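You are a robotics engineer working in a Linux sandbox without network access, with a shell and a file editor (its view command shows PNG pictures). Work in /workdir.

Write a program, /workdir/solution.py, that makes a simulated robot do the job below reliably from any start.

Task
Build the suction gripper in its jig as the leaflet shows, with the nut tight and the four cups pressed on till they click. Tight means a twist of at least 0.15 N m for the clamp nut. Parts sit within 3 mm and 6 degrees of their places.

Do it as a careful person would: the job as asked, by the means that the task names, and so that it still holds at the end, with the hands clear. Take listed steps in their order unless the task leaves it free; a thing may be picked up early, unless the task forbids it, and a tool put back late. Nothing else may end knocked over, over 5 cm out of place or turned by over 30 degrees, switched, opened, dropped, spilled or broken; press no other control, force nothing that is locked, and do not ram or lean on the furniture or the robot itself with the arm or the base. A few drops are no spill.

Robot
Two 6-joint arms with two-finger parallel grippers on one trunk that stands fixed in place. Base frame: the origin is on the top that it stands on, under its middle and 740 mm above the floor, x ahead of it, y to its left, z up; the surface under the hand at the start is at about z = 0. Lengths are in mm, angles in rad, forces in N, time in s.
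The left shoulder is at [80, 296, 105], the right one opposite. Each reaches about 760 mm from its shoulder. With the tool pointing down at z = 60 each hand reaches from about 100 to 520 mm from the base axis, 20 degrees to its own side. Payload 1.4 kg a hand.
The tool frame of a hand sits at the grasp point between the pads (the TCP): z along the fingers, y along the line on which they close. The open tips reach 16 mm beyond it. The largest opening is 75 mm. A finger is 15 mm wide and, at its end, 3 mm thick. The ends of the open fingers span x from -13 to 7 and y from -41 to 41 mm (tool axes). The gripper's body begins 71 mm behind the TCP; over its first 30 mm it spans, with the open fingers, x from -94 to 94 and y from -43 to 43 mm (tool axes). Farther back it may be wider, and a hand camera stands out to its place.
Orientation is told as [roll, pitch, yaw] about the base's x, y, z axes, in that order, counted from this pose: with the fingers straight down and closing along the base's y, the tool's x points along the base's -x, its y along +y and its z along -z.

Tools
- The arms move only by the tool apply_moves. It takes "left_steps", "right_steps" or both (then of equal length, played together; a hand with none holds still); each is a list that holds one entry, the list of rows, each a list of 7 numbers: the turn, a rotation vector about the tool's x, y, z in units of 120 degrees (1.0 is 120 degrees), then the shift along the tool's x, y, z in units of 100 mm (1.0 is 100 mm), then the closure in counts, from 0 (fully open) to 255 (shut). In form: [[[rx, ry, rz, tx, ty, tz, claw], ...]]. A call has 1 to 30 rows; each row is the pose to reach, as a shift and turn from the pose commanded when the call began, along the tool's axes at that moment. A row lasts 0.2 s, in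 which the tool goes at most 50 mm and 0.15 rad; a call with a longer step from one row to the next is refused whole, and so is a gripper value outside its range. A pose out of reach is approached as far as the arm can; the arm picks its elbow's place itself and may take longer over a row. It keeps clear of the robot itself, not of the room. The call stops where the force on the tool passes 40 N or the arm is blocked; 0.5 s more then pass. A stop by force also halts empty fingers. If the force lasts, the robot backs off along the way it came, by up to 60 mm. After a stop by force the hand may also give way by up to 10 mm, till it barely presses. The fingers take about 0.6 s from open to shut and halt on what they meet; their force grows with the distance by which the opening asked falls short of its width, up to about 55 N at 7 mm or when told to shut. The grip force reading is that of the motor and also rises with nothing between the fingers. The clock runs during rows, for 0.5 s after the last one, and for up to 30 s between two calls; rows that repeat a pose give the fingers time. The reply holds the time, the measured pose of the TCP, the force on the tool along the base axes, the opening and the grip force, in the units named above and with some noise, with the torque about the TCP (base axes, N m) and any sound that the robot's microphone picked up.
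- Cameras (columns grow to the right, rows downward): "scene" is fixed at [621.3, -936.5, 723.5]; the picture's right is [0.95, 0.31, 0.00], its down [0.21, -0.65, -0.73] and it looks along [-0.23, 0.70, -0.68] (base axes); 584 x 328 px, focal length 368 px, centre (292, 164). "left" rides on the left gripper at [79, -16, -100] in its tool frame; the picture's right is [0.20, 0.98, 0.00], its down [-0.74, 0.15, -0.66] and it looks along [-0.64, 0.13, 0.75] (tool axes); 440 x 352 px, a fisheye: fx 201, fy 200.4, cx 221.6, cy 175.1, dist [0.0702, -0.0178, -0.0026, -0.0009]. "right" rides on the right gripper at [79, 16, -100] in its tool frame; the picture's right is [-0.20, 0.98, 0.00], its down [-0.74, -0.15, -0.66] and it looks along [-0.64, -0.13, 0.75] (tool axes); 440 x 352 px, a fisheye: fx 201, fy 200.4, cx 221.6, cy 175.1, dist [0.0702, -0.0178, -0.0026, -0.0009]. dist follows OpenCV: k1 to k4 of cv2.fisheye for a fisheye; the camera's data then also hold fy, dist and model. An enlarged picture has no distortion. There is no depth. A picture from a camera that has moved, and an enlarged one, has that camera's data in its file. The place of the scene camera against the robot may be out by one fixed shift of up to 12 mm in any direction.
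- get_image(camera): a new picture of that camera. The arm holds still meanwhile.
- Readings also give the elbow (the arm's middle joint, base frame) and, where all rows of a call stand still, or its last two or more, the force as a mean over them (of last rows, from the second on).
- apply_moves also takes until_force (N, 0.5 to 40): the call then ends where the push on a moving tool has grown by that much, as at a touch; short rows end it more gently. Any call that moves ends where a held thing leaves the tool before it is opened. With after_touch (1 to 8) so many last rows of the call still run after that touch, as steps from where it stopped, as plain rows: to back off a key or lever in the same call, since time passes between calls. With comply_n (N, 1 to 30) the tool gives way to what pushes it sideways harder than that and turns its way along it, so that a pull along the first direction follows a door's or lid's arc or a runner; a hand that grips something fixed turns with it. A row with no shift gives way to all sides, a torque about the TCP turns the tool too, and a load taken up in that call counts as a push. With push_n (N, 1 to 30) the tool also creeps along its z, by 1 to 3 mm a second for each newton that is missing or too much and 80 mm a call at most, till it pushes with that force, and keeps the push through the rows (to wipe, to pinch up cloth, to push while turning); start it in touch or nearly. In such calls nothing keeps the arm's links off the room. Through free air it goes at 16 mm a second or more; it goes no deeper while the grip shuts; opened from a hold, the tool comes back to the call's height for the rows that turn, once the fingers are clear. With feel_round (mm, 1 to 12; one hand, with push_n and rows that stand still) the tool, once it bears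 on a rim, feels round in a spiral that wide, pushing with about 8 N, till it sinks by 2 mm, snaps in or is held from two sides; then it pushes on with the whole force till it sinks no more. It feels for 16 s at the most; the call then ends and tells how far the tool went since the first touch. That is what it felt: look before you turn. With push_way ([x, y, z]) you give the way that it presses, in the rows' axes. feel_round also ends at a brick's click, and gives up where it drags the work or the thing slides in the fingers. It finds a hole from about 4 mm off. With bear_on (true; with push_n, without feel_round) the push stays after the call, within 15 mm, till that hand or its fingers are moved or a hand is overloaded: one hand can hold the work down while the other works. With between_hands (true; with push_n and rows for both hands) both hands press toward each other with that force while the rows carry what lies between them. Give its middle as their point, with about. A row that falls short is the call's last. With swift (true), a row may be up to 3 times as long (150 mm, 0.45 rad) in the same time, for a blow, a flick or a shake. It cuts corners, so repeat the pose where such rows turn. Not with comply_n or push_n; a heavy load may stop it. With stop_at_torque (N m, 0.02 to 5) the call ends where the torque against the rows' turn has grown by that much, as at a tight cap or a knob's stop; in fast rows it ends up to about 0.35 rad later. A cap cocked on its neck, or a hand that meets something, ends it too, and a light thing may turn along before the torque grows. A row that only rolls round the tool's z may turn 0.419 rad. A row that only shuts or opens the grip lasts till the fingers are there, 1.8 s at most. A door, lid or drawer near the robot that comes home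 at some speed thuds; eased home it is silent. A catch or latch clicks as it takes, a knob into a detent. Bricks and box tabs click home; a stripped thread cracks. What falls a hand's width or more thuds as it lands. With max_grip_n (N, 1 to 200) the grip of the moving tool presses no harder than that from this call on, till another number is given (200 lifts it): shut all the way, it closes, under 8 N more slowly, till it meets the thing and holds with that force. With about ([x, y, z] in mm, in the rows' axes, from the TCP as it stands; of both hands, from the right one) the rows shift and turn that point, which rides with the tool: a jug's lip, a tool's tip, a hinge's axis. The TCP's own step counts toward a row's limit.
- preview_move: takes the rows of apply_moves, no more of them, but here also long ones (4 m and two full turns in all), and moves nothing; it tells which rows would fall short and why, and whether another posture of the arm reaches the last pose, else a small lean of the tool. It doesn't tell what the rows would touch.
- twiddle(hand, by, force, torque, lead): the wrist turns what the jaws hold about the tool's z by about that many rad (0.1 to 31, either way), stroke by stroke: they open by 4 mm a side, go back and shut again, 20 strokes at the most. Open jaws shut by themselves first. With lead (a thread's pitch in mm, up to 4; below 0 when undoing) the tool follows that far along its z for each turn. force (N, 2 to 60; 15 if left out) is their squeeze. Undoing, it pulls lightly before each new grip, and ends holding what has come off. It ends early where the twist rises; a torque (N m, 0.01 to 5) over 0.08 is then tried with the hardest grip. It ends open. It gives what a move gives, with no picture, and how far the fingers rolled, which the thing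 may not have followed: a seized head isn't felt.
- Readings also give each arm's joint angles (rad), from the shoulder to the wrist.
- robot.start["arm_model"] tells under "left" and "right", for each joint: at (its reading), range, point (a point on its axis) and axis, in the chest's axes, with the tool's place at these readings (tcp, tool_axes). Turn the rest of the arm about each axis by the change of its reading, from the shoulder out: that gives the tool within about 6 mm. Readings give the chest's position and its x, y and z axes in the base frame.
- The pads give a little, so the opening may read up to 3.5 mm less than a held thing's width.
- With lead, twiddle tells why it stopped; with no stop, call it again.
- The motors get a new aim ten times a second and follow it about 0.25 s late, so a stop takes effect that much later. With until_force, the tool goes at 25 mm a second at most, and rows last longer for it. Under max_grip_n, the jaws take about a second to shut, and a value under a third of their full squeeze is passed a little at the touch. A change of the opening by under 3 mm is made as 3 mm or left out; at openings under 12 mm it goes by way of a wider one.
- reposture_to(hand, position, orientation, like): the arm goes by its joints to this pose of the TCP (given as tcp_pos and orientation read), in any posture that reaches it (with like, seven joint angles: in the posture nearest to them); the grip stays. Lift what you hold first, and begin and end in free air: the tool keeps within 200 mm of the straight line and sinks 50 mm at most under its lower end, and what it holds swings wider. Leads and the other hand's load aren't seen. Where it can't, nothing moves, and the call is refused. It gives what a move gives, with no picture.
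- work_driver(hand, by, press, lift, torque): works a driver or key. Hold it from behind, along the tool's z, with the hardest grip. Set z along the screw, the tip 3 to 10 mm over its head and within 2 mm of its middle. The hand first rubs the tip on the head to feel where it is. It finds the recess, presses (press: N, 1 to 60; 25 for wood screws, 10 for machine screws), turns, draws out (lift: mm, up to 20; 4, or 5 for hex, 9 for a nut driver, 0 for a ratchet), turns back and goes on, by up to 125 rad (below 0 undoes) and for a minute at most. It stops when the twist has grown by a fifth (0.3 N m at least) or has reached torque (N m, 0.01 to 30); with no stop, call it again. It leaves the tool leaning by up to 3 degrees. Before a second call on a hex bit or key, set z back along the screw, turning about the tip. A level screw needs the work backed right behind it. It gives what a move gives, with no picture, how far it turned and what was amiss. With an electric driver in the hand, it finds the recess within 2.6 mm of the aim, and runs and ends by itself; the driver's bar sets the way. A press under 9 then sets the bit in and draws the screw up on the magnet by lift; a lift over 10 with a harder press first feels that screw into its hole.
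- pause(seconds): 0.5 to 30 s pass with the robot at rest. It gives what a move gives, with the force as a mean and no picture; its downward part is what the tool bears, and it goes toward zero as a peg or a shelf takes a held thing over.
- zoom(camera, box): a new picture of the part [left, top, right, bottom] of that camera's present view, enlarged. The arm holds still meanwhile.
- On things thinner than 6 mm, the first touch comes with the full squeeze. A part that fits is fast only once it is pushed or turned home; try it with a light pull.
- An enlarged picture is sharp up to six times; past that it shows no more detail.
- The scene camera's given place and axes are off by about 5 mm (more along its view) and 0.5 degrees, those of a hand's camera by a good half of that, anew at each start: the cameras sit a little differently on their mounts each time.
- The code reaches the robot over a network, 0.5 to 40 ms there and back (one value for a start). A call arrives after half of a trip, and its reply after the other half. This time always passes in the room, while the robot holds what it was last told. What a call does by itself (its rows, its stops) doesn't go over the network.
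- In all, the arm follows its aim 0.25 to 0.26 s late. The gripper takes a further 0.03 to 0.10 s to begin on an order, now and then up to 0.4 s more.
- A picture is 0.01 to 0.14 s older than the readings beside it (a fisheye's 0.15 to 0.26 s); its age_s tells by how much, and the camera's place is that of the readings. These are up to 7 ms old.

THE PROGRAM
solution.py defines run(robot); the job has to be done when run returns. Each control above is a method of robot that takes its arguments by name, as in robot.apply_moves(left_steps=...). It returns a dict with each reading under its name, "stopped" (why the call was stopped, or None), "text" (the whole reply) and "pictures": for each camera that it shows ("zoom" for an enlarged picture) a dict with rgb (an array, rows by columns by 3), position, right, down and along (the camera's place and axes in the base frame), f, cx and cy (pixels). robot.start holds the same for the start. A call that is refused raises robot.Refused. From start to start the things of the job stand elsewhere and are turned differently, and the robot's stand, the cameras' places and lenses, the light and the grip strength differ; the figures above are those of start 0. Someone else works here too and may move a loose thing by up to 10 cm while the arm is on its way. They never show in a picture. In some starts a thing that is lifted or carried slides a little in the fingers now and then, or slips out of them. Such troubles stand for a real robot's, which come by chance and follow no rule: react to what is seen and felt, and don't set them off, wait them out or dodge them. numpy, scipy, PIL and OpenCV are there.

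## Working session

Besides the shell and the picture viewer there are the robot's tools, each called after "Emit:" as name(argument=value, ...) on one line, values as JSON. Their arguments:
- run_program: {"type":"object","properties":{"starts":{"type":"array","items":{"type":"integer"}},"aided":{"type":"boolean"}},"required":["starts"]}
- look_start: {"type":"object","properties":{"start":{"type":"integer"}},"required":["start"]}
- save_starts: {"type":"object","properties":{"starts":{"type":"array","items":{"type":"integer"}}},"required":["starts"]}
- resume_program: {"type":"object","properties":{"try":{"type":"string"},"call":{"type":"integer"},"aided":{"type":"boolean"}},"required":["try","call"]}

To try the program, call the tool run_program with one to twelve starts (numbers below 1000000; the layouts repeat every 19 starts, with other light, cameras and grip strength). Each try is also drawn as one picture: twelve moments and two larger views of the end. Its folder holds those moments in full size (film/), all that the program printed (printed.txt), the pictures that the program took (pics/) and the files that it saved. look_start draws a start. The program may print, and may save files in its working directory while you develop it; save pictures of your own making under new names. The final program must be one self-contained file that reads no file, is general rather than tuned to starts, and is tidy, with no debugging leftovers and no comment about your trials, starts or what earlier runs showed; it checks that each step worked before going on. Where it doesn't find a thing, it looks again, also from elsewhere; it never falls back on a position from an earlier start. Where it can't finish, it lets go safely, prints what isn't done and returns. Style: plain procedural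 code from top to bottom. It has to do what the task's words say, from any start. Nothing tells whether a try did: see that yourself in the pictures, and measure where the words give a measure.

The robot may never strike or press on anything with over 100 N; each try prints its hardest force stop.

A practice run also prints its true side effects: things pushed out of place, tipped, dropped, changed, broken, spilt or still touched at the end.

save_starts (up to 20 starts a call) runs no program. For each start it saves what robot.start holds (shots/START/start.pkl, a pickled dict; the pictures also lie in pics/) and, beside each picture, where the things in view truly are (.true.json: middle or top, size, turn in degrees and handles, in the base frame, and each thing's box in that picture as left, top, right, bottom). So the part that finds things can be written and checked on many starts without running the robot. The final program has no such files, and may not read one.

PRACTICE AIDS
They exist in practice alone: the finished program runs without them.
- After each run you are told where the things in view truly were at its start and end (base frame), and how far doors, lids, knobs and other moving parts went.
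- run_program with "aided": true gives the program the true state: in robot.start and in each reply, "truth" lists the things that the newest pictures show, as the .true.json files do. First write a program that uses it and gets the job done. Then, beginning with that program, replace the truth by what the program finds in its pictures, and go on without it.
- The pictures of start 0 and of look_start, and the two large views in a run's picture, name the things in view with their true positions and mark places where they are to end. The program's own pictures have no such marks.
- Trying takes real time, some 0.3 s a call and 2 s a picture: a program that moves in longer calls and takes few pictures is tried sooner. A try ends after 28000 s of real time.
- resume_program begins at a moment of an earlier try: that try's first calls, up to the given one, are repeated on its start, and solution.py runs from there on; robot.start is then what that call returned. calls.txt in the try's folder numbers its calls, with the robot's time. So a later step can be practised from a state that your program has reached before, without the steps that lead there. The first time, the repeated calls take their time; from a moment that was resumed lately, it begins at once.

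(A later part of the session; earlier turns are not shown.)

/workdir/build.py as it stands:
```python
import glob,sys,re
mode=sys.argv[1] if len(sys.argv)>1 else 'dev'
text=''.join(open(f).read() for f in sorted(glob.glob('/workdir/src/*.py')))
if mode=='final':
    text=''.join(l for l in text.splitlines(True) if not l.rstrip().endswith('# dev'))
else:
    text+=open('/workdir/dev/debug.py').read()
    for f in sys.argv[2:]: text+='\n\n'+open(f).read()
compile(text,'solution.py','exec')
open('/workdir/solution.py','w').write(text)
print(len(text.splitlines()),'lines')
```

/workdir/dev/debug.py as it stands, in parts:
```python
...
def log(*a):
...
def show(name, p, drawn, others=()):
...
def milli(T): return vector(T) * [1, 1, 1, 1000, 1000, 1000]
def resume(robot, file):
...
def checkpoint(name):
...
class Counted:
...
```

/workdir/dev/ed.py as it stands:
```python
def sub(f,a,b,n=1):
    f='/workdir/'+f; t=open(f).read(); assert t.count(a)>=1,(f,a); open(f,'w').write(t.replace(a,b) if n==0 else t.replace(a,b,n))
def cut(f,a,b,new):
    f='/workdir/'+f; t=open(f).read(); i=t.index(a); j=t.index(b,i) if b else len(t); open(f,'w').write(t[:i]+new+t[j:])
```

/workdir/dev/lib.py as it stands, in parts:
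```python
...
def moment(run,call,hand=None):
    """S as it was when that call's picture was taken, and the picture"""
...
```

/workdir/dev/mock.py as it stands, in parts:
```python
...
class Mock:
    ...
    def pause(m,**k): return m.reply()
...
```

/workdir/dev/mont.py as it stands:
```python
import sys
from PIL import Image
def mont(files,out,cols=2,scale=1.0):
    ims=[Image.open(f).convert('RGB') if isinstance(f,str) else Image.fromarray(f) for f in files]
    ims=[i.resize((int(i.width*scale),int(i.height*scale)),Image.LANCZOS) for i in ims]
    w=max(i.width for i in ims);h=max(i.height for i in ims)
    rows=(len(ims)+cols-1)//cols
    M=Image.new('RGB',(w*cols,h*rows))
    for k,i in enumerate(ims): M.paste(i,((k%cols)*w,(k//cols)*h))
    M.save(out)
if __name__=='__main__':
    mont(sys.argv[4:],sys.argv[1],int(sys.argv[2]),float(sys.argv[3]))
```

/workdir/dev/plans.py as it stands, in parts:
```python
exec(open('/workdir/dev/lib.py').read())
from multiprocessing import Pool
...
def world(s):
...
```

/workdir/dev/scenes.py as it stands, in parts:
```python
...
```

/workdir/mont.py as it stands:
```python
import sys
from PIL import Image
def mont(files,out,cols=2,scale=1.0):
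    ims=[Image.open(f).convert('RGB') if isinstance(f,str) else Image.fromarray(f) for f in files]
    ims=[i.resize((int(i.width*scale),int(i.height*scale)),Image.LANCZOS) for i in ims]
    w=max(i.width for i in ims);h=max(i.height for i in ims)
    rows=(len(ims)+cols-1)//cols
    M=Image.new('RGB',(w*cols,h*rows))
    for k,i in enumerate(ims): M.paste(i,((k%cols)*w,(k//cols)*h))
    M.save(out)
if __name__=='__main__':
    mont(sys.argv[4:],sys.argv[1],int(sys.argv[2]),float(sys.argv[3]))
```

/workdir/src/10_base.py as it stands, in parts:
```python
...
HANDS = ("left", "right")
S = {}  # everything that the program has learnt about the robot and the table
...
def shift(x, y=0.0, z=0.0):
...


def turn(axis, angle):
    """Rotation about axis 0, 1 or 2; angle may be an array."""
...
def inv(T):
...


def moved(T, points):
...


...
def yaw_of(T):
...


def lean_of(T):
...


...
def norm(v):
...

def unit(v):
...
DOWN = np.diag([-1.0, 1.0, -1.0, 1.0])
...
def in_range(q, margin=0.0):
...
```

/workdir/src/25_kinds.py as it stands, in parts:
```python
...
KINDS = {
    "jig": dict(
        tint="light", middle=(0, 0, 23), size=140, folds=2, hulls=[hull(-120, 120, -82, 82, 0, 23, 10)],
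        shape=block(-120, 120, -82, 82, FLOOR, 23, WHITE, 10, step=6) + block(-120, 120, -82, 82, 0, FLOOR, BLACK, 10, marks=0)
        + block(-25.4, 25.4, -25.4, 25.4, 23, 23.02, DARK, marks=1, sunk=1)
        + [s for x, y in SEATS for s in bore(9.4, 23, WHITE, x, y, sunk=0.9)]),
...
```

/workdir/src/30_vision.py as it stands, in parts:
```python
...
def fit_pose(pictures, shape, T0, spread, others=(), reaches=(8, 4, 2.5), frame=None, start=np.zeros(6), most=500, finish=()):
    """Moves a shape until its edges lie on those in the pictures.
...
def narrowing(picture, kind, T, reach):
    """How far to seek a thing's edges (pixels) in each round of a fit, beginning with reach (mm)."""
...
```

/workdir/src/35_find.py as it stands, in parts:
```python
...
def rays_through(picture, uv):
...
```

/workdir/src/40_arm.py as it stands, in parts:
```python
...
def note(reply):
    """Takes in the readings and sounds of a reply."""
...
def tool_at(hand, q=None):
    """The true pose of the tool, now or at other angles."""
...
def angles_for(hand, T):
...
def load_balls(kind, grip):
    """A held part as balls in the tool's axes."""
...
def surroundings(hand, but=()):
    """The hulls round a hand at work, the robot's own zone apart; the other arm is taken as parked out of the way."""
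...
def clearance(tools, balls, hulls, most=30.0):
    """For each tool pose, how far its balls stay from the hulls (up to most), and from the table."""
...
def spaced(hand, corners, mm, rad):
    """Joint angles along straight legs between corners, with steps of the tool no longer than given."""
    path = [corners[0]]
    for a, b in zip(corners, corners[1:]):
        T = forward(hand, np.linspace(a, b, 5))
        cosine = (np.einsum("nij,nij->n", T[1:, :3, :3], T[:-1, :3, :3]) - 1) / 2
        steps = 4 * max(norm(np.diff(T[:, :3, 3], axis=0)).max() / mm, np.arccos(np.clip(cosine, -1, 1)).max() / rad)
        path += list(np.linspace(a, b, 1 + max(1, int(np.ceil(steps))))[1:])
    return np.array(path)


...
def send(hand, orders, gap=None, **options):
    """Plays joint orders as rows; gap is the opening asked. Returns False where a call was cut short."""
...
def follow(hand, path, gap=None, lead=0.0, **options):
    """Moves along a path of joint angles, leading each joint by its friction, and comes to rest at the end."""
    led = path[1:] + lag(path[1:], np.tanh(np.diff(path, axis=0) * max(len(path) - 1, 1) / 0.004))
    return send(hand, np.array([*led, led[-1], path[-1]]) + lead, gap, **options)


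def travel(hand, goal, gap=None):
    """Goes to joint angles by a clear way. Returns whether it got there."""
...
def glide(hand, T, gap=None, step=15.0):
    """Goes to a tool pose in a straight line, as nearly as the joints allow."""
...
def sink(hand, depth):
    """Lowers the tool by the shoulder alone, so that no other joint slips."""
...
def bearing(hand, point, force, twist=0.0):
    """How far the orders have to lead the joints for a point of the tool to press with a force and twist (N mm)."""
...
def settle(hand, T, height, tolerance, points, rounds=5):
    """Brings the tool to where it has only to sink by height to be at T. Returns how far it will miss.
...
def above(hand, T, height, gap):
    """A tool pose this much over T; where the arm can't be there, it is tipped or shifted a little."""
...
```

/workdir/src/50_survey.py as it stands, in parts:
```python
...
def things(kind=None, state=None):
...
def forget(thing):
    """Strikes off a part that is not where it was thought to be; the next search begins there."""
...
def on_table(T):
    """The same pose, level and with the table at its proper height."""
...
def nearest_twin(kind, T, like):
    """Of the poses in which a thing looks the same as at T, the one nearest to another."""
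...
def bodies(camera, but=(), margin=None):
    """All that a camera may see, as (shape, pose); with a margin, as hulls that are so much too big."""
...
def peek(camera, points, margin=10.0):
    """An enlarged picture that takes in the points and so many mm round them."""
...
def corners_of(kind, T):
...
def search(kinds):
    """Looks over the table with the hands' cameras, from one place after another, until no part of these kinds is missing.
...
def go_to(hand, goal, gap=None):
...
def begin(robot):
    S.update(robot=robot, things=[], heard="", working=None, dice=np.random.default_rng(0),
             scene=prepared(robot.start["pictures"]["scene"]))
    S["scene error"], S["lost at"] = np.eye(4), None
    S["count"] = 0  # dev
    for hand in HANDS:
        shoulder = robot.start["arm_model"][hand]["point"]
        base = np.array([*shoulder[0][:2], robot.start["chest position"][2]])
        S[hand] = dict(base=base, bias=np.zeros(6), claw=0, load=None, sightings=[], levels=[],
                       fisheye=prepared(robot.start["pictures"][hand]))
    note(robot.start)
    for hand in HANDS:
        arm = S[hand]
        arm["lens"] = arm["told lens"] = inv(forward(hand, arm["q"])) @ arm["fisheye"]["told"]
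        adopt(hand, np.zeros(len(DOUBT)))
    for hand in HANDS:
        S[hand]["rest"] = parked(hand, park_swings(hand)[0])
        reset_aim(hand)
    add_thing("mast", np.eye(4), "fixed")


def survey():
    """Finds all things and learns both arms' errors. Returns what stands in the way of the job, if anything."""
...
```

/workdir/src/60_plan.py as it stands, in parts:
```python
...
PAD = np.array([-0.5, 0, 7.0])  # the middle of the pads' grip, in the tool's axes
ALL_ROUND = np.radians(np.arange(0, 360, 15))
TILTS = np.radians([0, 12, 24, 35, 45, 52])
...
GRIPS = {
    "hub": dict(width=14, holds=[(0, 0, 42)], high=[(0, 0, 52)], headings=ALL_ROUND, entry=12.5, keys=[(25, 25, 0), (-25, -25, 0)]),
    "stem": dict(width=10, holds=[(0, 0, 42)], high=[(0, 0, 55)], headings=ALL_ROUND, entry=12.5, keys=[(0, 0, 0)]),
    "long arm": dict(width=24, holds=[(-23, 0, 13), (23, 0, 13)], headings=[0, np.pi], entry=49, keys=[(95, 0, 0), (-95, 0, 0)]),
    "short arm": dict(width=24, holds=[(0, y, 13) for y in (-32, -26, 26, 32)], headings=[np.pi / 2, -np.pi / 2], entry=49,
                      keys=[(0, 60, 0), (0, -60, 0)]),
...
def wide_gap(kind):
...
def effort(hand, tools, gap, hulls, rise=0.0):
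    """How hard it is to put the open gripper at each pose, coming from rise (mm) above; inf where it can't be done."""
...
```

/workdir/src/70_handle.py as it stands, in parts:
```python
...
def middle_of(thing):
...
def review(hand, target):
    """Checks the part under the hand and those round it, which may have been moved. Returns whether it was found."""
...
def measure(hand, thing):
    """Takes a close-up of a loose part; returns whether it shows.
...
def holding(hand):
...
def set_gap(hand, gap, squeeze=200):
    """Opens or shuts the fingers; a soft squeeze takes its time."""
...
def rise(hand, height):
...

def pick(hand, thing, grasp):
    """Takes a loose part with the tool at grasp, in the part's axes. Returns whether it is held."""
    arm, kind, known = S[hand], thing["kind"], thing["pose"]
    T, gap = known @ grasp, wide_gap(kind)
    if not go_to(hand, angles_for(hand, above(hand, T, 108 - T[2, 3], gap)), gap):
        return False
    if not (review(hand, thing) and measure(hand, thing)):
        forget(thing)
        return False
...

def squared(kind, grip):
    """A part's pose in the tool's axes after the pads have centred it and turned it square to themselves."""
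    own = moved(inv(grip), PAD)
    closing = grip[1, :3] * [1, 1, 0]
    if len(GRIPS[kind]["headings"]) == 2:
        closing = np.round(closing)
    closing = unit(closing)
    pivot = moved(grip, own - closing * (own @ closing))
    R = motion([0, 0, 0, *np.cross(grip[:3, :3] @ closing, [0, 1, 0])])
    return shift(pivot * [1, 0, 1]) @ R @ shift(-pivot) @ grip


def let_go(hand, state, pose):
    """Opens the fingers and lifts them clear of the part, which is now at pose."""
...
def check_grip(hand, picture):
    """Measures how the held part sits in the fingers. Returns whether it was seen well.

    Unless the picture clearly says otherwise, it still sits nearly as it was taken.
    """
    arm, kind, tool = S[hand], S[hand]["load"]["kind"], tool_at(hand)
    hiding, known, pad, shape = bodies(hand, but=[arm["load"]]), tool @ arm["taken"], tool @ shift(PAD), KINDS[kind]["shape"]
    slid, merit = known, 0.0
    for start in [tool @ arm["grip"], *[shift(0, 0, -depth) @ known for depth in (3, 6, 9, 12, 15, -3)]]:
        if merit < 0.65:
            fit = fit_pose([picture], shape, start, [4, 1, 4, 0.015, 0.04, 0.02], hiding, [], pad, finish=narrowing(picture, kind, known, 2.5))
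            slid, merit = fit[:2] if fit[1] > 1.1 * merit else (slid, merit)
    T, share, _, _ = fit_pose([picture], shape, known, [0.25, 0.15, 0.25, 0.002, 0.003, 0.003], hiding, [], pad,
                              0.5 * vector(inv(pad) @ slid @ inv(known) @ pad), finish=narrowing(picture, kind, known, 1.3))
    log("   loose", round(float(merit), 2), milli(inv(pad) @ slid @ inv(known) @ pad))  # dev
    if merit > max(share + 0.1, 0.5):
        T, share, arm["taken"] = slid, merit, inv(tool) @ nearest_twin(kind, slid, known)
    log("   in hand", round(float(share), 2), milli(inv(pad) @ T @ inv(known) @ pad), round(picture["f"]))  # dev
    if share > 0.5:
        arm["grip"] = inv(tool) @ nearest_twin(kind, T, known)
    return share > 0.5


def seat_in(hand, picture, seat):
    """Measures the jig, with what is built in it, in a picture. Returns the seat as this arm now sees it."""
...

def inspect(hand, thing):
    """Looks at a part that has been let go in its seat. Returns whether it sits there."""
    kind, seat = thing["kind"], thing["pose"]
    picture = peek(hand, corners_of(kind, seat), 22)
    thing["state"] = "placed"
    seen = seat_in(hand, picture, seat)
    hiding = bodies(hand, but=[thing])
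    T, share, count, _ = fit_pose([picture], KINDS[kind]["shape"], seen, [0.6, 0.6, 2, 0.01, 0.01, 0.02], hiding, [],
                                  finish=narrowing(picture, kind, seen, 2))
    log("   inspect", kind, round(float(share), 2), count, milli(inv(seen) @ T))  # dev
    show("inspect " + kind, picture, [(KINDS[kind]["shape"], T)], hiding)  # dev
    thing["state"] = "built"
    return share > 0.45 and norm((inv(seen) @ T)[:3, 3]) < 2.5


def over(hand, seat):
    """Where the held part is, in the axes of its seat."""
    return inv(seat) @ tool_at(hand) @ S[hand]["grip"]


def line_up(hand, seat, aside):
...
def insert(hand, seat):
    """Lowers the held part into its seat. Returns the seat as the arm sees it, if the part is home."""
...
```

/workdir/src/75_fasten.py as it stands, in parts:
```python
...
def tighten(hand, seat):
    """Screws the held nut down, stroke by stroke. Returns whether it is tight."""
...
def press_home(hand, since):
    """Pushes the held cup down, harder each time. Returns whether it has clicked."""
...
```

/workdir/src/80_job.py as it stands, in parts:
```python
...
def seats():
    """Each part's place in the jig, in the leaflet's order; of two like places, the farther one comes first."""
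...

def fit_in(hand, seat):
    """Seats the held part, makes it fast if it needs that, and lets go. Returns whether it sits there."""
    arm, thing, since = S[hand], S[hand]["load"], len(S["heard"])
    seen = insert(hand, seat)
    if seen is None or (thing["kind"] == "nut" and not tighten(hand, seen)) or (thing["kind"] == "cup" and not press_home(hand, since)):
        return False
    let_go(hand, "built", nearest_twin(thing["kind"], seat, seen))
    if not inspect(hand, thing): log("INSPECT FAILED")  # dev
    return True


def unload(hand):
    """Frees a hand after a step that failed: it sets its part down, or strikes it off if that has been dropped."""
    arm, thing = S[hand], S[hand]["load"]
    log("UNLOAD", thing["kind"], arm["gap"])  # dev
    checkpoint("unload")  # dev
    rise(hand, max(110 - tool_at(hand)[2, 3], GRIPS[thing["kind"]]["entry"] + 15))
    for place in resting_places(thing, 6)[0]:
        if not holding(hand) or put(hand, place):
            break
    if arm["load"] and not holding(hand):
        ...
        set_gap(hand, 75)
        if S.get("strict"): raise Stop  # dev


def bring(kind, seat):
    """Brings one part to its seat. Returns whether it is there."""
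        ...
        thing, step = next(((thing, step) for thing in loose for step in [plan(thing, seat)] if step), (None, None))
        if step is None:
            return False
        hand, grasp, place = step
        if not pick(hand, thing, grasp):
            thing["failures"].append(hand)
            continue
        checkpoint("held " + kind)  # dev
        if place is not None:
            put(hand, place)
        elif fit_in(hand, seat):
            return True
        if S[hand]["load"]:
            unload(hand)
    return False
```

```bash
cd /workdir && cat > /tmp/e3.py <<'EOF'
import sys; sys.path.insert(0,'/workdir/dev')
from ed import *
sub('src/40_arm.py','''np.arccos(np.clip(cosine, -1, 1)).max() / rad)
        path += list(np.linspace(a, b, 1 + max(1, int(np.ceil(steps))))[1:])''','''np.arccos(np.clip(cosine, -1, 1)).max() / rad)
        path += list(np.linspace(a, b, 1 + int(np.ceil(max(steps, np.abs(b - a).max() / (1.2 * rad), 1))))[1:])''')
sub('src/40_arm.py','''    return send(hand, np.array([*led, led[-1], path[-1]]) + lead, gap, **options)
''','''    done = send(hand, np.array([*led, led[-1], path[-1]]) + lead, gap, **options)
    if not options and np.abs(S[hand]["q"] - path[-1]).max() > 0.022:
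        note(S["robot"].pause(seconds=0.6))  # a stretched arm may still be on its way
    return done
''')
cut('src/70_handle.py','def pick(','def squared(','''def approach(hand, thing, grasp, gap):
    """Holds the hand over a loose part and measures that. Returns whether the tool can go to grasp, in the part's axes."""
    known = thing["pose"]
    if not go_to(hand, angles_for(hand, above(hand, known @ grasp, 108 - (known @ grasp)[2, 3], gap)), gap):
        return False
    if not (review(hand, thing) and measure(hand, thing)):
        forget(thing)
        return False
    thing["pose"] = nearest_twin(thing["kind"], thing["pose"], known)
    T = thing["pose"] @ grasp
    if norm(T[:2, 3] - (known @ grasp)[:2, 3]) > 25 or effort(hand, on_table(thing["pose"]) @ grasp, gap, surroundings(hand, [thing])) == np.inf:
        return False
    glide(hand, above(hand, T, 108 - T[2, 3], gap))
    return True


def grab(hand, thing, grasp):
    """Comes down on a part, shuts the fingers and lifts it. Returns whether it is held."""
    arm, kind, T = S[hand], thing["kind"], thing["pose"] @ grasp
    glide(hand, above(hand, T, 10, wide_gap(kind)))
    settle(hand, T, 0, 1.2, PAD[None], rounds=4)
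    seen = inv(tool_at(hand)) @ thing["pose"]  # dev
    set_gap(hand, 0, GRIPS[kind].get("squeeze", 200))
    arm["load"], thing["state"] = thing, "held"
    arm["grip"] = arm["taken"] = squared(kind, inv(tool_at(hand)) @ thing["pose"])
    log("   closed", arm["gap"], milli(seen @ grasp), milli(arm["grip"] @ grasp))  # dev
    if holding(hand):
        rise(hand, 40)
    if not holding(hand):
        log("   NOT HELD", arm["gap"])  # dev
        arm["load"], thing["state"] = None, "loose"
        set_gap(hand, wide_gap(kind))
        rise(hand, 60)
    return holding(hand)


def rake(thing):
    """Draws an arm that lies too far off nearer, with the shut fingertips in the hole at one end. Returns whether there was a way."""
    hand = min(HANDS, key=lambda hand: norm(thing["pose"][:2, 3] - S[hand]["base"][:2]))
    holes, hulls = GRIPS[thing["kind"]]["keys"], surroundings(hand, [thing])
    choices = np.array(list(itertools.product(range(2), np.radians(np.arange(0, 360, 5)), np.radians([20, 35, 48, 54, 59, 64]), np.arange(-1.6, 1.7, 0.4))))
    hole, heading, tilt, roll = choices.T
    tools = np.array([shift(x, y, 13) for x, y, _ in holes])[hole.astype(int)] @ turn(2, heading) @ turn(1, -tilt) @ DOWN @ turn(2, roll) @ shift(-TIP)
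    cost = effort(hand, on_table(thing["pose"]) @ tools, 0, hulls) + np.abs(roll) + tilt
    if cost.min() == np.inf or not approach(hand, thing, tools[cost.argmin()], 0):
        return cost.min() < np.inf
    T = thing["pose"] @ tools[cost.argmin()]
    inward = unit((S[hand]["base"] - T[:3, 3]) * [1, 1, 0])
    pulls = [moved(turn(2, angle), 110 * inward) for angle in (0, 0.3, -0.3, 0.6, -0.6)]
    pull = max(pulls, key=lambda pull: clearance(np.array([shift(k * pull) @ thing["pose"] for k in (0.25, 0.5, 0.75, 1)]),
                                                 load_balls(thing["kind"], np.eye(4)), hulls, 15.0)[0].min())
    glide(hand, above(hand, T, 14, 0))
    settle(hand, shift(-inward) @ T, 5, 1.2, TIP[None], rounds=4)
    sink(hand, 5)
    path = angles_for(hand, np.array([shift(k * pull) @ T for k in np.linspace(0.03, 1, 25)]))
    follow(hand, np.vstack([S[hand]["q"], path[in_range(path)]]), lead=bearing(hand, TIP, [0, 0, -2]))
    log("   raked", moved(tool_at(hand), TIP) - moved(T, TIP), S[hand]["force"])  # dev
    rise(hand, 90)
    thing["pose"] = shift(0.7 * pull) @ thing["pose"]
    review(hand, thing)
    return True


''')
sub('src/60_plan.py','''ALL_ROUND = ''','''TIP = np.array([4.0, 0, 15.0])
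ALL_ROUND = ''')
sub('src/70_handle.py','''    for start in [tool @ arm["grip"], *[shift(0, 0, -depth) @ known for depth in (3, 6, 9, 12, 15, -3)]]:
''','''    slides = [shift(0, 0, -depth) for depth in (3, 6, 9, 12, 15, -4)] + [pad @ shift(x, 0, z) @ inv(pad) for x in (-4, 4) for z in (-4, 0, 4)]
    for start in [tool @ arm["grip"], *np.array(slides + [pad @ turn(1, angle) @ inv(pad) for angle in (-0.15, 0.15)]) @ known]:
''')
cut('src/70_handle.py','def inspect(','def over(','''def inspect(hand, thing):
    """Looks at a part that has been let go in its seat. Returns how far it stands over that; None if it doesn't show there."""
    kind, seat = thing["kind"], thing["pose"]
    for margin in (25, 50, 80):
        picture = peek(hand, corners_of(kind, seat), margin)
        seen, hiding, best = seat_in(hand, picture, seat), bodies(hand, but=[thing]), (None, 0.0)
        for height in np.arange(0, GRIPS[kind]["entry"] + 1, 3):
            if best[1] < 0.7:
                fit = fit_pose([picture], KINDS[kind]["shape"], shift(0, 0, height) @ seen, [1, 1, 2, 0.01, 0.01, 0.02], hiding, [],
                               finish=narrowing(picture, kind, seen, 2.5))
                best = fit[:2] if fit[1] > best[1] + 0.15 else best
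        if best[1] > 0: log("   inspect", kind, round(float(best[1]), 2), milli(inv(seen) @ best[0]))  # dev
        show("inspect " + kind, picture, [(KINDS[kind]["shape"], best[0] if best[1] else seen)], hiding)  # dev
        if best[1] > 0.5 and ((inv(seen) @ best[0])[2, 3] < 3 or margin == 80):
            return (inv(seen) @ best[0])[2, 3]
        rise(hand, 15)
    return None


''')
cut('src/80_job.py','def fit_in(','def unload(','''def fit_in(hand, seat):
    """Seats the held part, makes it fast if it needs that, and lets go. Returns whether it sits there."""
    arm, thing, since = S[hand], S[hand]["load"], len(S["heard"])
    kind, seen = thing["kind"], insert(hand, seat)
    if seen is None or (kind == "nut" and not tighten(hand, seen)) or (kind == "cup" and not press_home(hand, since)):
        return False
    grasp = inv(seen) @ tool_at(hand)
    let_go(hand, "built", seen := nearest_twin(kind, seat, seen))
    height = inspect(hand, thing)
    if height is None or height > 3: log("INSPECT FAILED", height)  # dev
    if height is None:
        forget(thing)
    elif height > 3 and kind not in ("nut", "cup"):
        thing["pose"] = shift(0, 0, height) @ seen
        grab(hand, thing, grasp)
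    return height is not None and height <= 3


''')
cut('src/80_job.py','''        if step is None:
            return False''','''        checkpoint("held " + kind)''','''        if step is None:
            if not (loose and kind.endswith("arm") and rake(loose[0])):
                return False
            continue
        hand, grasp, place = step
        if not (approach(hand, thing, grasp, wide_gap(kind)) and grab(hand, thing, grasp)):
            thing["failures"].append(hand)
            continue
''')
EOF
python3 /tmp/e3.py; cat dev/plans.py; cat dev/mock.py | head -60
```

```text
exec(open('/workdir/dev/lib.py').read())
from multiprocessing import Pool
W=pickle.load(open('/workdir/dev/worlds2.pkl','rb'))
def world(s):
    state('037_start40'); S['things']=[]; w=list(W[s])
    if not any(k=='jig' for k,T in w): w+=[(k,T) for k,T in W[2] if k in('jig','leaflet','wall','mast')] if s not in (3,15) else [('mast',np.eye(4)),('jig',upright(330,100 if s==15 else -100,np.pi/2)),('wall',upright(760,0,-np.pi/2))]
    for h in HANDS: S[h]['lens']=S[h]['told lens']; adopt(h,np.zeros(19)); S[h]['load']=None; S[h]['q']=S[h]['rest']
    for k,T in w: add_thing(k,T,'loose' if k in GRIPS else 'fixed')
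    S['jig']=things('jig')[0]; S['front']=S['jig']['pose']; S['main']=min(HANDS,key=lambda h:norm(S['jig']['pose'][:2,3]-S[h]['base'][:2]))
def one(s):
    global log
    out=[]; L=[]
    log=lambda *a: L.append(a)
    world(s); t=time.time()
    for kind,seat in seats():
        loose=sorted(things(kind,'loose'),key=lambda t:norm(t['pose'][:2,3]-S[S['main']]['base'][:2]))
        if not loose: continue
        for th in loose:
            step=plan(th,seat)
            if step: break
        else: th=loose[0]
        xy=th['pose'][:2,3]
        if not step: out.append('**%s(%d,%d)'%(kind,*xy))
        elif step[2] is not None or L[-1][5]>6: out.append('%s(%d,%d)%s%s%.0f/t%d'%(kind,*xy,step[0][0],'>' if step[2] is not None else '=',L[-1][5],L[-1][7]))
        th.update(state='built',pose=seat)
    return '%d (%ds) '%(s,time.time()-t)+' '.join(out)
if __name__=='__main__':
    for l in Pool(4).imap(one,[int(a) for a in sys.argv[1:]] or range(19)): print(l)
# kinematic stand-in for catching programming errors offline: python3 dev/mock.py LAYOUT
import sys,os,pickle,json,glob
os.makedirs('/tmp/mock',exist_ok=True); os.chdir('/tmp/mock'); os.system('rm -f /tmp/mock/*')
exec(compile(open('/workdir/solution.py').read(),'/workdir/solution.py','exec'))
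exec(open('/workdir/dev/scenes.py').read())
class Mock:
    class Refused(Exception): pass
    def __init__(m,s):
        m.start=pickle.load(open(f'/workdir/shots/{s}/start.pkl','rb')); m.t=0; m.T={}; m.gap={h:75 for h in HANDS}; m.K={}; m.held={}
        m.world=[[k,T] for k,T in pickle.load(open('/workdir/dev/worlds.pkl','rb'))[s%19]]
        for h in HANDS:
            T=np.eye(4); T[:3,:3]=Rotation.from_euler('xyz',m.start[h+'_orientation']).as_matrix(); m.T[h]=shift(m.start[h+'_tcp_pos'])@T@DOWN
            m.K[h]=inv(m.T[h])@prepared(m.start['pictures'][h])['told']
    def reply(m):
        r=dict(stopped=None,text='',t=m.t)
        for h,side in zip(HANDS,(-1,1)):
            q=inverse(h,m.T[h]); assert in_range(q,-0.07),q
            r.update({h+'_tcp_pos':m.T[h][:3,3],h+'_orientation':Rotation.from_matrix((m.T[h]@DOWN)[:3,:3]).as_euler('xyz'),h+'_finger_gap':round(m.gap[h]),h+'_wrist_force':[0,0,0],
              h+'_joint angles':np.insert(q*[side,1,1,1,side,side]+[0,0,0,0,np.pi/2,0],2,0),h+'_grasp_force':0,h+'_ft_torque':[0,0,0]})
        return r
    def reposture_to(m,**k): return m.reply()
    def pause(m,**k): return m.reply()
    def twiddle(m,**k): return dict(m.reply(),text='the twist rose')
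    def apply_moves(m,**k):
        for h in HANDS:
            if h+'_steps' in k:
                rows=np.array(k[h+'_steps'][0]); assert len(rows)<=30
                P=[np.eye(4)]+[motion(np.r_[r[3:6]*100,r[:3]*np.radians(120)]) for r in rows]
                for a,b in zip(P,P[1:]): v=vector(inv(a)@b); assert norm(v[:3])<=50 and norm(v[3:])<=.15,v
                m.T[h]=m.T[h]@P[-1]; m.t+=.2*len(rows)+.5; gap=75*(1-rows[-1][6]/255)
                if h in m.held:
                    w,G,width=m.held[h]; w[1]=m.T[h]@G
                    if gap>width+2: del m.held[h]
                    else: gap=width
                elif gap<m.gap[h]:
                    for w in m.world:
                        if w[0] in GRIPS and gap<GRIPS[w[0]]['width'] and any(distances(moved(m.T[h],[[0,0,8]]),(w[1]@T,a,b))[0]<1 for T,a,b in KINDS[w[0]]['hulls']):
                            gap=GRIPS[w[0]]['width']; m.held[h]=(w,inv(m.T[h])@w[1],gap)
                m.gap[h]=gap
        return m.reply()
    def render(m,p,pose,size):
        p=dict(p,position=pose[:3,3],right=pose[:3,0],down=pose[:3,1],along=pose[:3,2],pose=pose)
        uv=np.stack(np.meshgrid(np.arange(size[0]),np.arange(size[1])),-1).astype(float)
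        B=[(KINDS[k]['shape'],T) for k,T in m.world]+[(fingers(m.gap[h]),m.T[h]) for h in HANDS]
        for k,T in m.world:
            if k=='leaflet': B.append(([s for i in range(-4,5) for j in range(6) for s in block(i*44-12,i*44+12,15+j*46,45+j*46,0,.1,BLACK,frame=SHEET)],T))
            if k=='spring': B.append((sum([turned([(7.9,z),(7.9,z+2)],BLACK,n=12) for z in range(3,22,4)],[]),T))
        rays=rays_through(p,uv).reshape(-1,3); c=cast(pose[:3,3],rays,B)[1]
        p['rgb']=cv2.GaussianBlur(c.reshape(size[1],size[0],3),(0,0),.6).astype(np.uint8); del p['pose']; return p
    def get_image(m,camera):
        p=m.start['pictures'][camera]; return dict(pictures={camera:m.render(p,prepared(p)['told'],(584,328))})
    def zoom(m,camera,box):
        p=m.start['pictures'][camera]; l,t,r,b=box
        if camera=='scene':
            k=584/(r-l); return dict(pictures=dict(zoom=m.render(dict(f=p['f']*k,cx=(p['cx']-l)*k,cy=(p['cy']-t)*k),prepared(p)['told'],(584,328))))
        xy=(np.array([[l,(t+b)/2],[r,(t+b)/2],[(l+r)/2,t],[(l+r)/2,b]])-[p['cx'],p['cy']])/p['f']; a=norm(xy)[:,None]; xy=xy/a*np.tan(np.minimum(a/(1+.06*a*a),1.1))
        f=440/np.ptp(xy,axis=0).max(); c=220-f*(xy.min(0)+xy.max(0))/2
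        return dict(pictures=dict(zoom=m.render(dict(f=f,cx=c[0],cy=c[1]),m.T[camera]@m.K[camera],(440,440))))
GRIPS=globals().get('GRIPS',{})
run(Mock(int(sys.argv[1])))
```

```bash
cd /workdir && cat > /tmp/e4.py <<'EOF'
import sys; sys.path.insert(0,'/workdir/dev')
from ed import *
sub('src/80_job.py','''    grasp = inv(seen) @ tool_at(hand)
    let_go(hand, "built", seen := nearest_twin(kind, seat, seen))
''','''    seat = nearest_twin(kind, seat, seen)
    grasp = inv(seat) @ tool_at(hand)
    let_go(hand, "built", seat)
''')
sub('src/80_job.py','shift(0, 0, height) @ seen','shift(0, 0, height) @ seat')
sub('src/80_job.py','''        if S[hand]["load"]:
            unload(hand)
    return False
''','''        if S[hand]["load"]:
            unload(hand)
        if thing["state"] == "built":
            break
    return False


def build():
    """Brings all parts to their seats. Returns what is left undone, if anything."""
    order = seats()
    for step, (kind, seat) in enumerate(order):
        if step < len(things(state="built")): continue  # dev
        checkpoint("before %d %s" % (step, kind))  # dev
        if not bring(kind, seat):
            return "these parts are not in place: " + ", ".join(kind for kind, _ in order[step:])


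def withdraw():
    """Sets down whatever is still held, and parks both arms clear of the work."""
    for hand in sorted(HANDS, key=lambda hand: hand != S["working"]):
        if S[hand]["load"]:
            unload(hand)
        if not S[hand]["load"] and norm(S[hand]["q"] - S[hand]["rest"]) > 0.2:
            travel(hand, S[hand]["rest"], 75)


def run(robot):
    robot = Counted(robot)  # dev
    begin(robot)
    try:
        undone = survey() or build()
    except robot.Refused as refusal:
        undone = "the robot refused a move: %s" % refusal
    checkpoint("end")  # dev
    with contextlib.suppress(robot.Refused):
        withdraw()
    print("Not done: " + undone if undone else "The gripper is built.")
''')
sub('src/80_job.py','''        if S.get("strict"): raise Stop  # dev
''','')
sub('src/50_survey.py','''    S["count"] = 0  # dev
''','')
EOF
python3 /tmp/e4.py; cat > dev/t_r.py <<'EOF'
def run(robot):
    resume(robot, STATE)
    for hand in HANDS:
        if S[hand]["load"]:
            kind, seat = seats()[len(things(state="built"))]
            if not fit_in(hand, seat) and S[hand]["load"]: unload(hand)
    undone = build()
    withdraw()
    print(undone)
EOF
cat > /tmp/t4.py <<'EOF'
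exec(open('/workdir/dev/plans.py').read().split("if __name__")[0])
log=lambda *a:None
world(16)
th=things('short arm')[0]; print(th['pose'][:2,3],np.degrees(yaw_of(th['pose'])))
def approach(hand,thing,grasp,gap):
    T=thing['pose']@grasp; q=angles_for(hand,T); print(hand,q,np.degrees(np.pi-lean_of(T)),moved(T,TIP),angles_for(hand,above(hand,T,108-T[2,3],0)),above(hand,T,108-T[2,3],0)[:3,3],angles_for(hand,above(hand,T,14,0)))
    inward = unit((S[hand]["base"] - T[:3, 3]) * [1, 1, 0]); print(angles_for(hand,shift(110*inward)@T)); return False
t=time.time(); print(rake(th),time.time()-t)
for d in (10,20,30,40):
    th['pose']=shift(10*unit(np.array([654,-275,0.])))@th['pose']; print(d,rake(th))
EOF
python3 /tmp/t4.py
```

```text
[ 714. -575.] 138.0
right [-0.48  1.15  0.69  0.35 -0.01 -0.01] 54.0 [ 673.85 -619.59   13.  ] [-0.48  1.02  0.68  0.39 -0.01 -0.01] [ 665.13 -615.15  108.  ] [-0.48  1.15  0.64  0.41 -0.01 -0.01]
[-0.48  0.64  1.63 -0.08 -0.01 -0.01]
True 0.28024840354919434
right [-0.54  1.05  1.08 -0.11 -0.06  0.77] 63.999999999999986 [ 683.07 -623.46   13.  ] [-0.54  0.96  0.9   0.16 -0.06  0.77] [ 670.84 -620.46  108.  ] [-0.54  1.02  1.06 -0.07 -0.06  0.77]
[-0.56  0.66  1.83 -0.46 -0.08  0.76]
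10 True
right [-0.52  1.08  1.01 -0.08  0.04  0.82] 63.999999999999986 [ 692.29 -627.34   13.  ] [-0.52  1.    0.82  0.19  0.04  0.82] [ 680.37 -623.28  108.  ] [-0.52  1.06  1.   -0.04  0.04  0.82]
[-0.53  0.68  1.79 -0.45  0.03  0.81]
20 True
right [-0.49  1.13  0.92 -0.03  0.14  0.87] 63.999999999999986 [ 701.51 -631.22   13.  ] [-0.49  1.06  0.7   0.26  0.14  0.87] [ 689.99 -626.13  108.  ] [-0.49  1.11  0.9   0.01  0.14  0.87]
[-0.5   0.7   1.74 -0.42  0.13  0.87]
30 True
right [-0.49  1.19  0.8   0.03  0.14  0.87] 63.999999999999986 [ 710.73 -635.09   13.  ] [-0.49  1.17  0.49  0.36  0.14  0.87] [ 699.21 -630.01  108.  ] [-0.49  1.17  0.77  0.07  0.14  0.87]
[-0.49  0.73  1.69 -0.4   0.14  0.87]
40 True
```

```bash
cd /workdir && python3 build.py dev && (timeout 400 python3 dev/mock.py 2 2>&1 | tail -5; tail -3 /tmp/mock/log.txt | cut -c1-200; grep -c inspect /tmp/mock/log.txt)
```

```text
2108 lines
Not done: these parts are not in place: ejector, nut, spring, spring, spring, spring, cup, cup, cup, cup
 217  480 #343 INSPECT FAILED None
 217  480 #343 FORGET ejector [ 363.97 -202.56   48.5 ]
 217  480 #343 checkpoint end
10
```

```bash
cd /workdir && tail -22 /tmp/mock/log.txt | grep -v "checkpoint\| jig \|loose" | sed 's/  */ /g' | cut -c1-120; python3 dev/mont.py /tmp/m.png 4 0.7 $(ls /tmp/mock/*ejector*jpg | tail -4)
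```

```text
 208 467 #330 in hand 0.97 [ 0.09 -0.02 -0. 0.22 -0.92 -0.17] 638
 208 467 #330 miss 2.42
 208 470 #331 settle [0.0] [-0. 0. -0. 0. 0. 0.]
 209 470 #332 in hand 0.97 [ 0.09 -0.01 0.02 0.34 -0.77 -0.59] 660
 209 470 #332 miss 0.23
 209 470 #332 hover [ 0.24 0.35 35.51 16.31 -4.46 0.79] [0 0 0]
 209 471 #333 sunk [ -0. -0.57 24.97 -18.35 5.26 0.73] [0 0 0]
 210 474 #334 down [ 0.01 0.01 -3. 0. -0. 0. ] [0 0 0]
 213 476 #338 inspect ejector 0.16 [ 0.03 -0.1 3.02 0.49 1.85 3.42]
 215 477 #340 inspect ejector 0.28 [-0.72 0.21 -0.49 1.5 -0.89 -9.17]
 217 478 #342 inspect ejector 0.32 [-0.15 0.17 0.22 2.01 -0.02 -8.73]
 217 480 #343 INSPECT FAILED None
 217 480 #343 FORGET ejector [ 363.97 -202.56 48.5 ]
```

View /tmp/m.png

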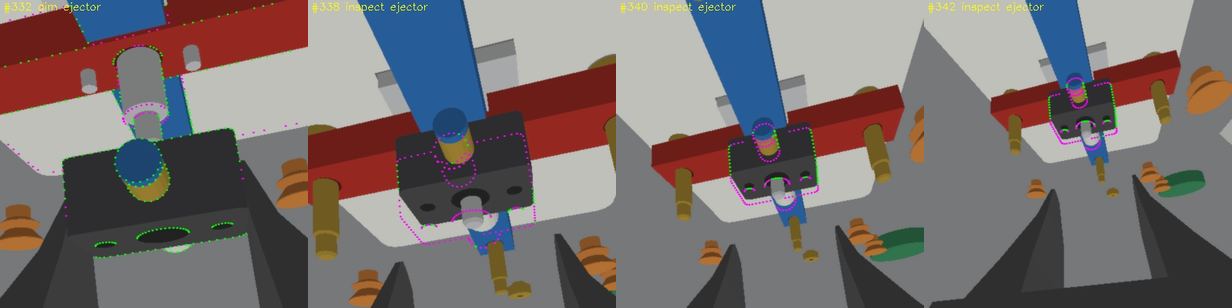

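```bash
cd /workdir && python3 - <<'EOF'
import sys; sys.path.insert(0,'/workdir/dev')
from ed import *
sub('src/70_handle.py','for height in np.arange(0, GRIPS[kind]["entry"] + 1, 3):','for height in [0, -2, *np.arange(3, GRIPS[kind]["entry"] + 1, 3)]:')
EOF
cat > /tmp/t5.py <<'EOF'
exec(open('/workdir/dev/lib.py').read())
L=[]
def log(*a):
    if 'inspect' in a[0]: L.append(a)
class X(Exception): pass
def rise(*a): raise X
for run in sys.argv[1:]:
    out=[]
    for c,l in [(int(l.split('#')[1].split()[0]),l) for l in open(f'/workdir/runs/{run}/log.txt') if '   inspect' in l]:
        p=moment(run,c); hand=S['working']; axis=rays_through(p,np.array(p['size'])/2.); kind=re.search('inspect ([a-z ]+) ',l)[1]
        th=min(things(kind,'built'),key=lambda t:-unit(middle_of(t)-p['pose'][:3,3])@axis)
        peek=lambda *a: p
        try: h=inspect(hand,th); out.append('%s %.2f/%.1f'%(kind[:2],L[-1][2],h))
        except X: out.append('**%s %d'%(kind,c))
    print(run,' '.join(out))
EOF
python3 /tmp/t5.py 037_start45 037_start43 037_start40 > /tmp/o1 & python3 /tmp/t5.py 037_start52 037_start39 037_start41; wait; cat /tmp/o1; python3 build.py dev
```

```text
037_start52 hu 0.84/-0.5 st 0.97/0.3 st 0.94/-0.1 st 0.91/-0.0 st 0.94/0.3 lo 0.79/-0.9 sh 0.80/-1.0 ej 0.88/-0.6 nu 0.83/0.5 sp 0.91/-0.7 sp 0.83/-0.6 sp 0.80/0.0 sp 0.92/-0.7 cu 0.91/0.1 cu 0.78/0.0 cu 0.61/-0.1 cu 0.79/0.7
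037_start39 hu 0.80/-0.4 st 0.86/-0.7 st 0.98/-0.6 st 0.90/-0.4 st 0.95/-0.0 lo 0.85/-1.1 sh 0.87/-0.8 ej 0.86/-1.2 nu 0.87/0.4
037_start41 hu 0.91/-0.4 st 0.93/-0.7 st 0.96/-0.2 st 0.98/-0.3 st 0.95/-0.0 lo 0.93/-0.8 sh 0.85/-1.3 ej 0.89/-0.8 nu 0.85/0.4 sp 0.93/-0.7 sp 0.89/-0.0 sp 0.78/0.0 sp 0.80/0.1
037_start45 hu 0.81/-0.6 st 0.89/-0.2 st 0.94/-0.9 st 0.92/-0.7 st 0.94/-0.3 lo 0.97/-1.5 sh 0.95/-1.7 ej 0.81/-1.2 nu 0.82/0.1
037_start43 hu 0.77/0.1 st 0.92/-0.0 st 0.94/-0.2 st 0.95/-0.3 st 0.94/-0.0 lo 0.98/-1.2 sh 0.96/-1.3 ej 0.88/-0.9 nu 0.83/0.5 sp 0.89/-0.8 sp 0.80/-0.1 sp 0.96/-0.8 sp 0.74/-0.4 cu 0.96/-0.2 cu 0.92/-0.1 cu 0.85/0.6 cu 0.82/0.6
037_start40 hu 0.89/-0.2 st 0.94/0.3 st 0.95/-0.2 st 0.95/-0.4 st 0.95/0.1 lo 0.94/-0.9 sh 0.85/-1.0 ej 0.94/-0.5 nu 0.89/0.4 sp 0.98/-0.9 sp 0.93/-1.2 sp 0.85/-0.7 sp 0.83/-0.6 cu 0.96/-0.1 cu 1.00/-0.0 cu 0.70/0.3 cu 0.85/1.2
2108 lines
```

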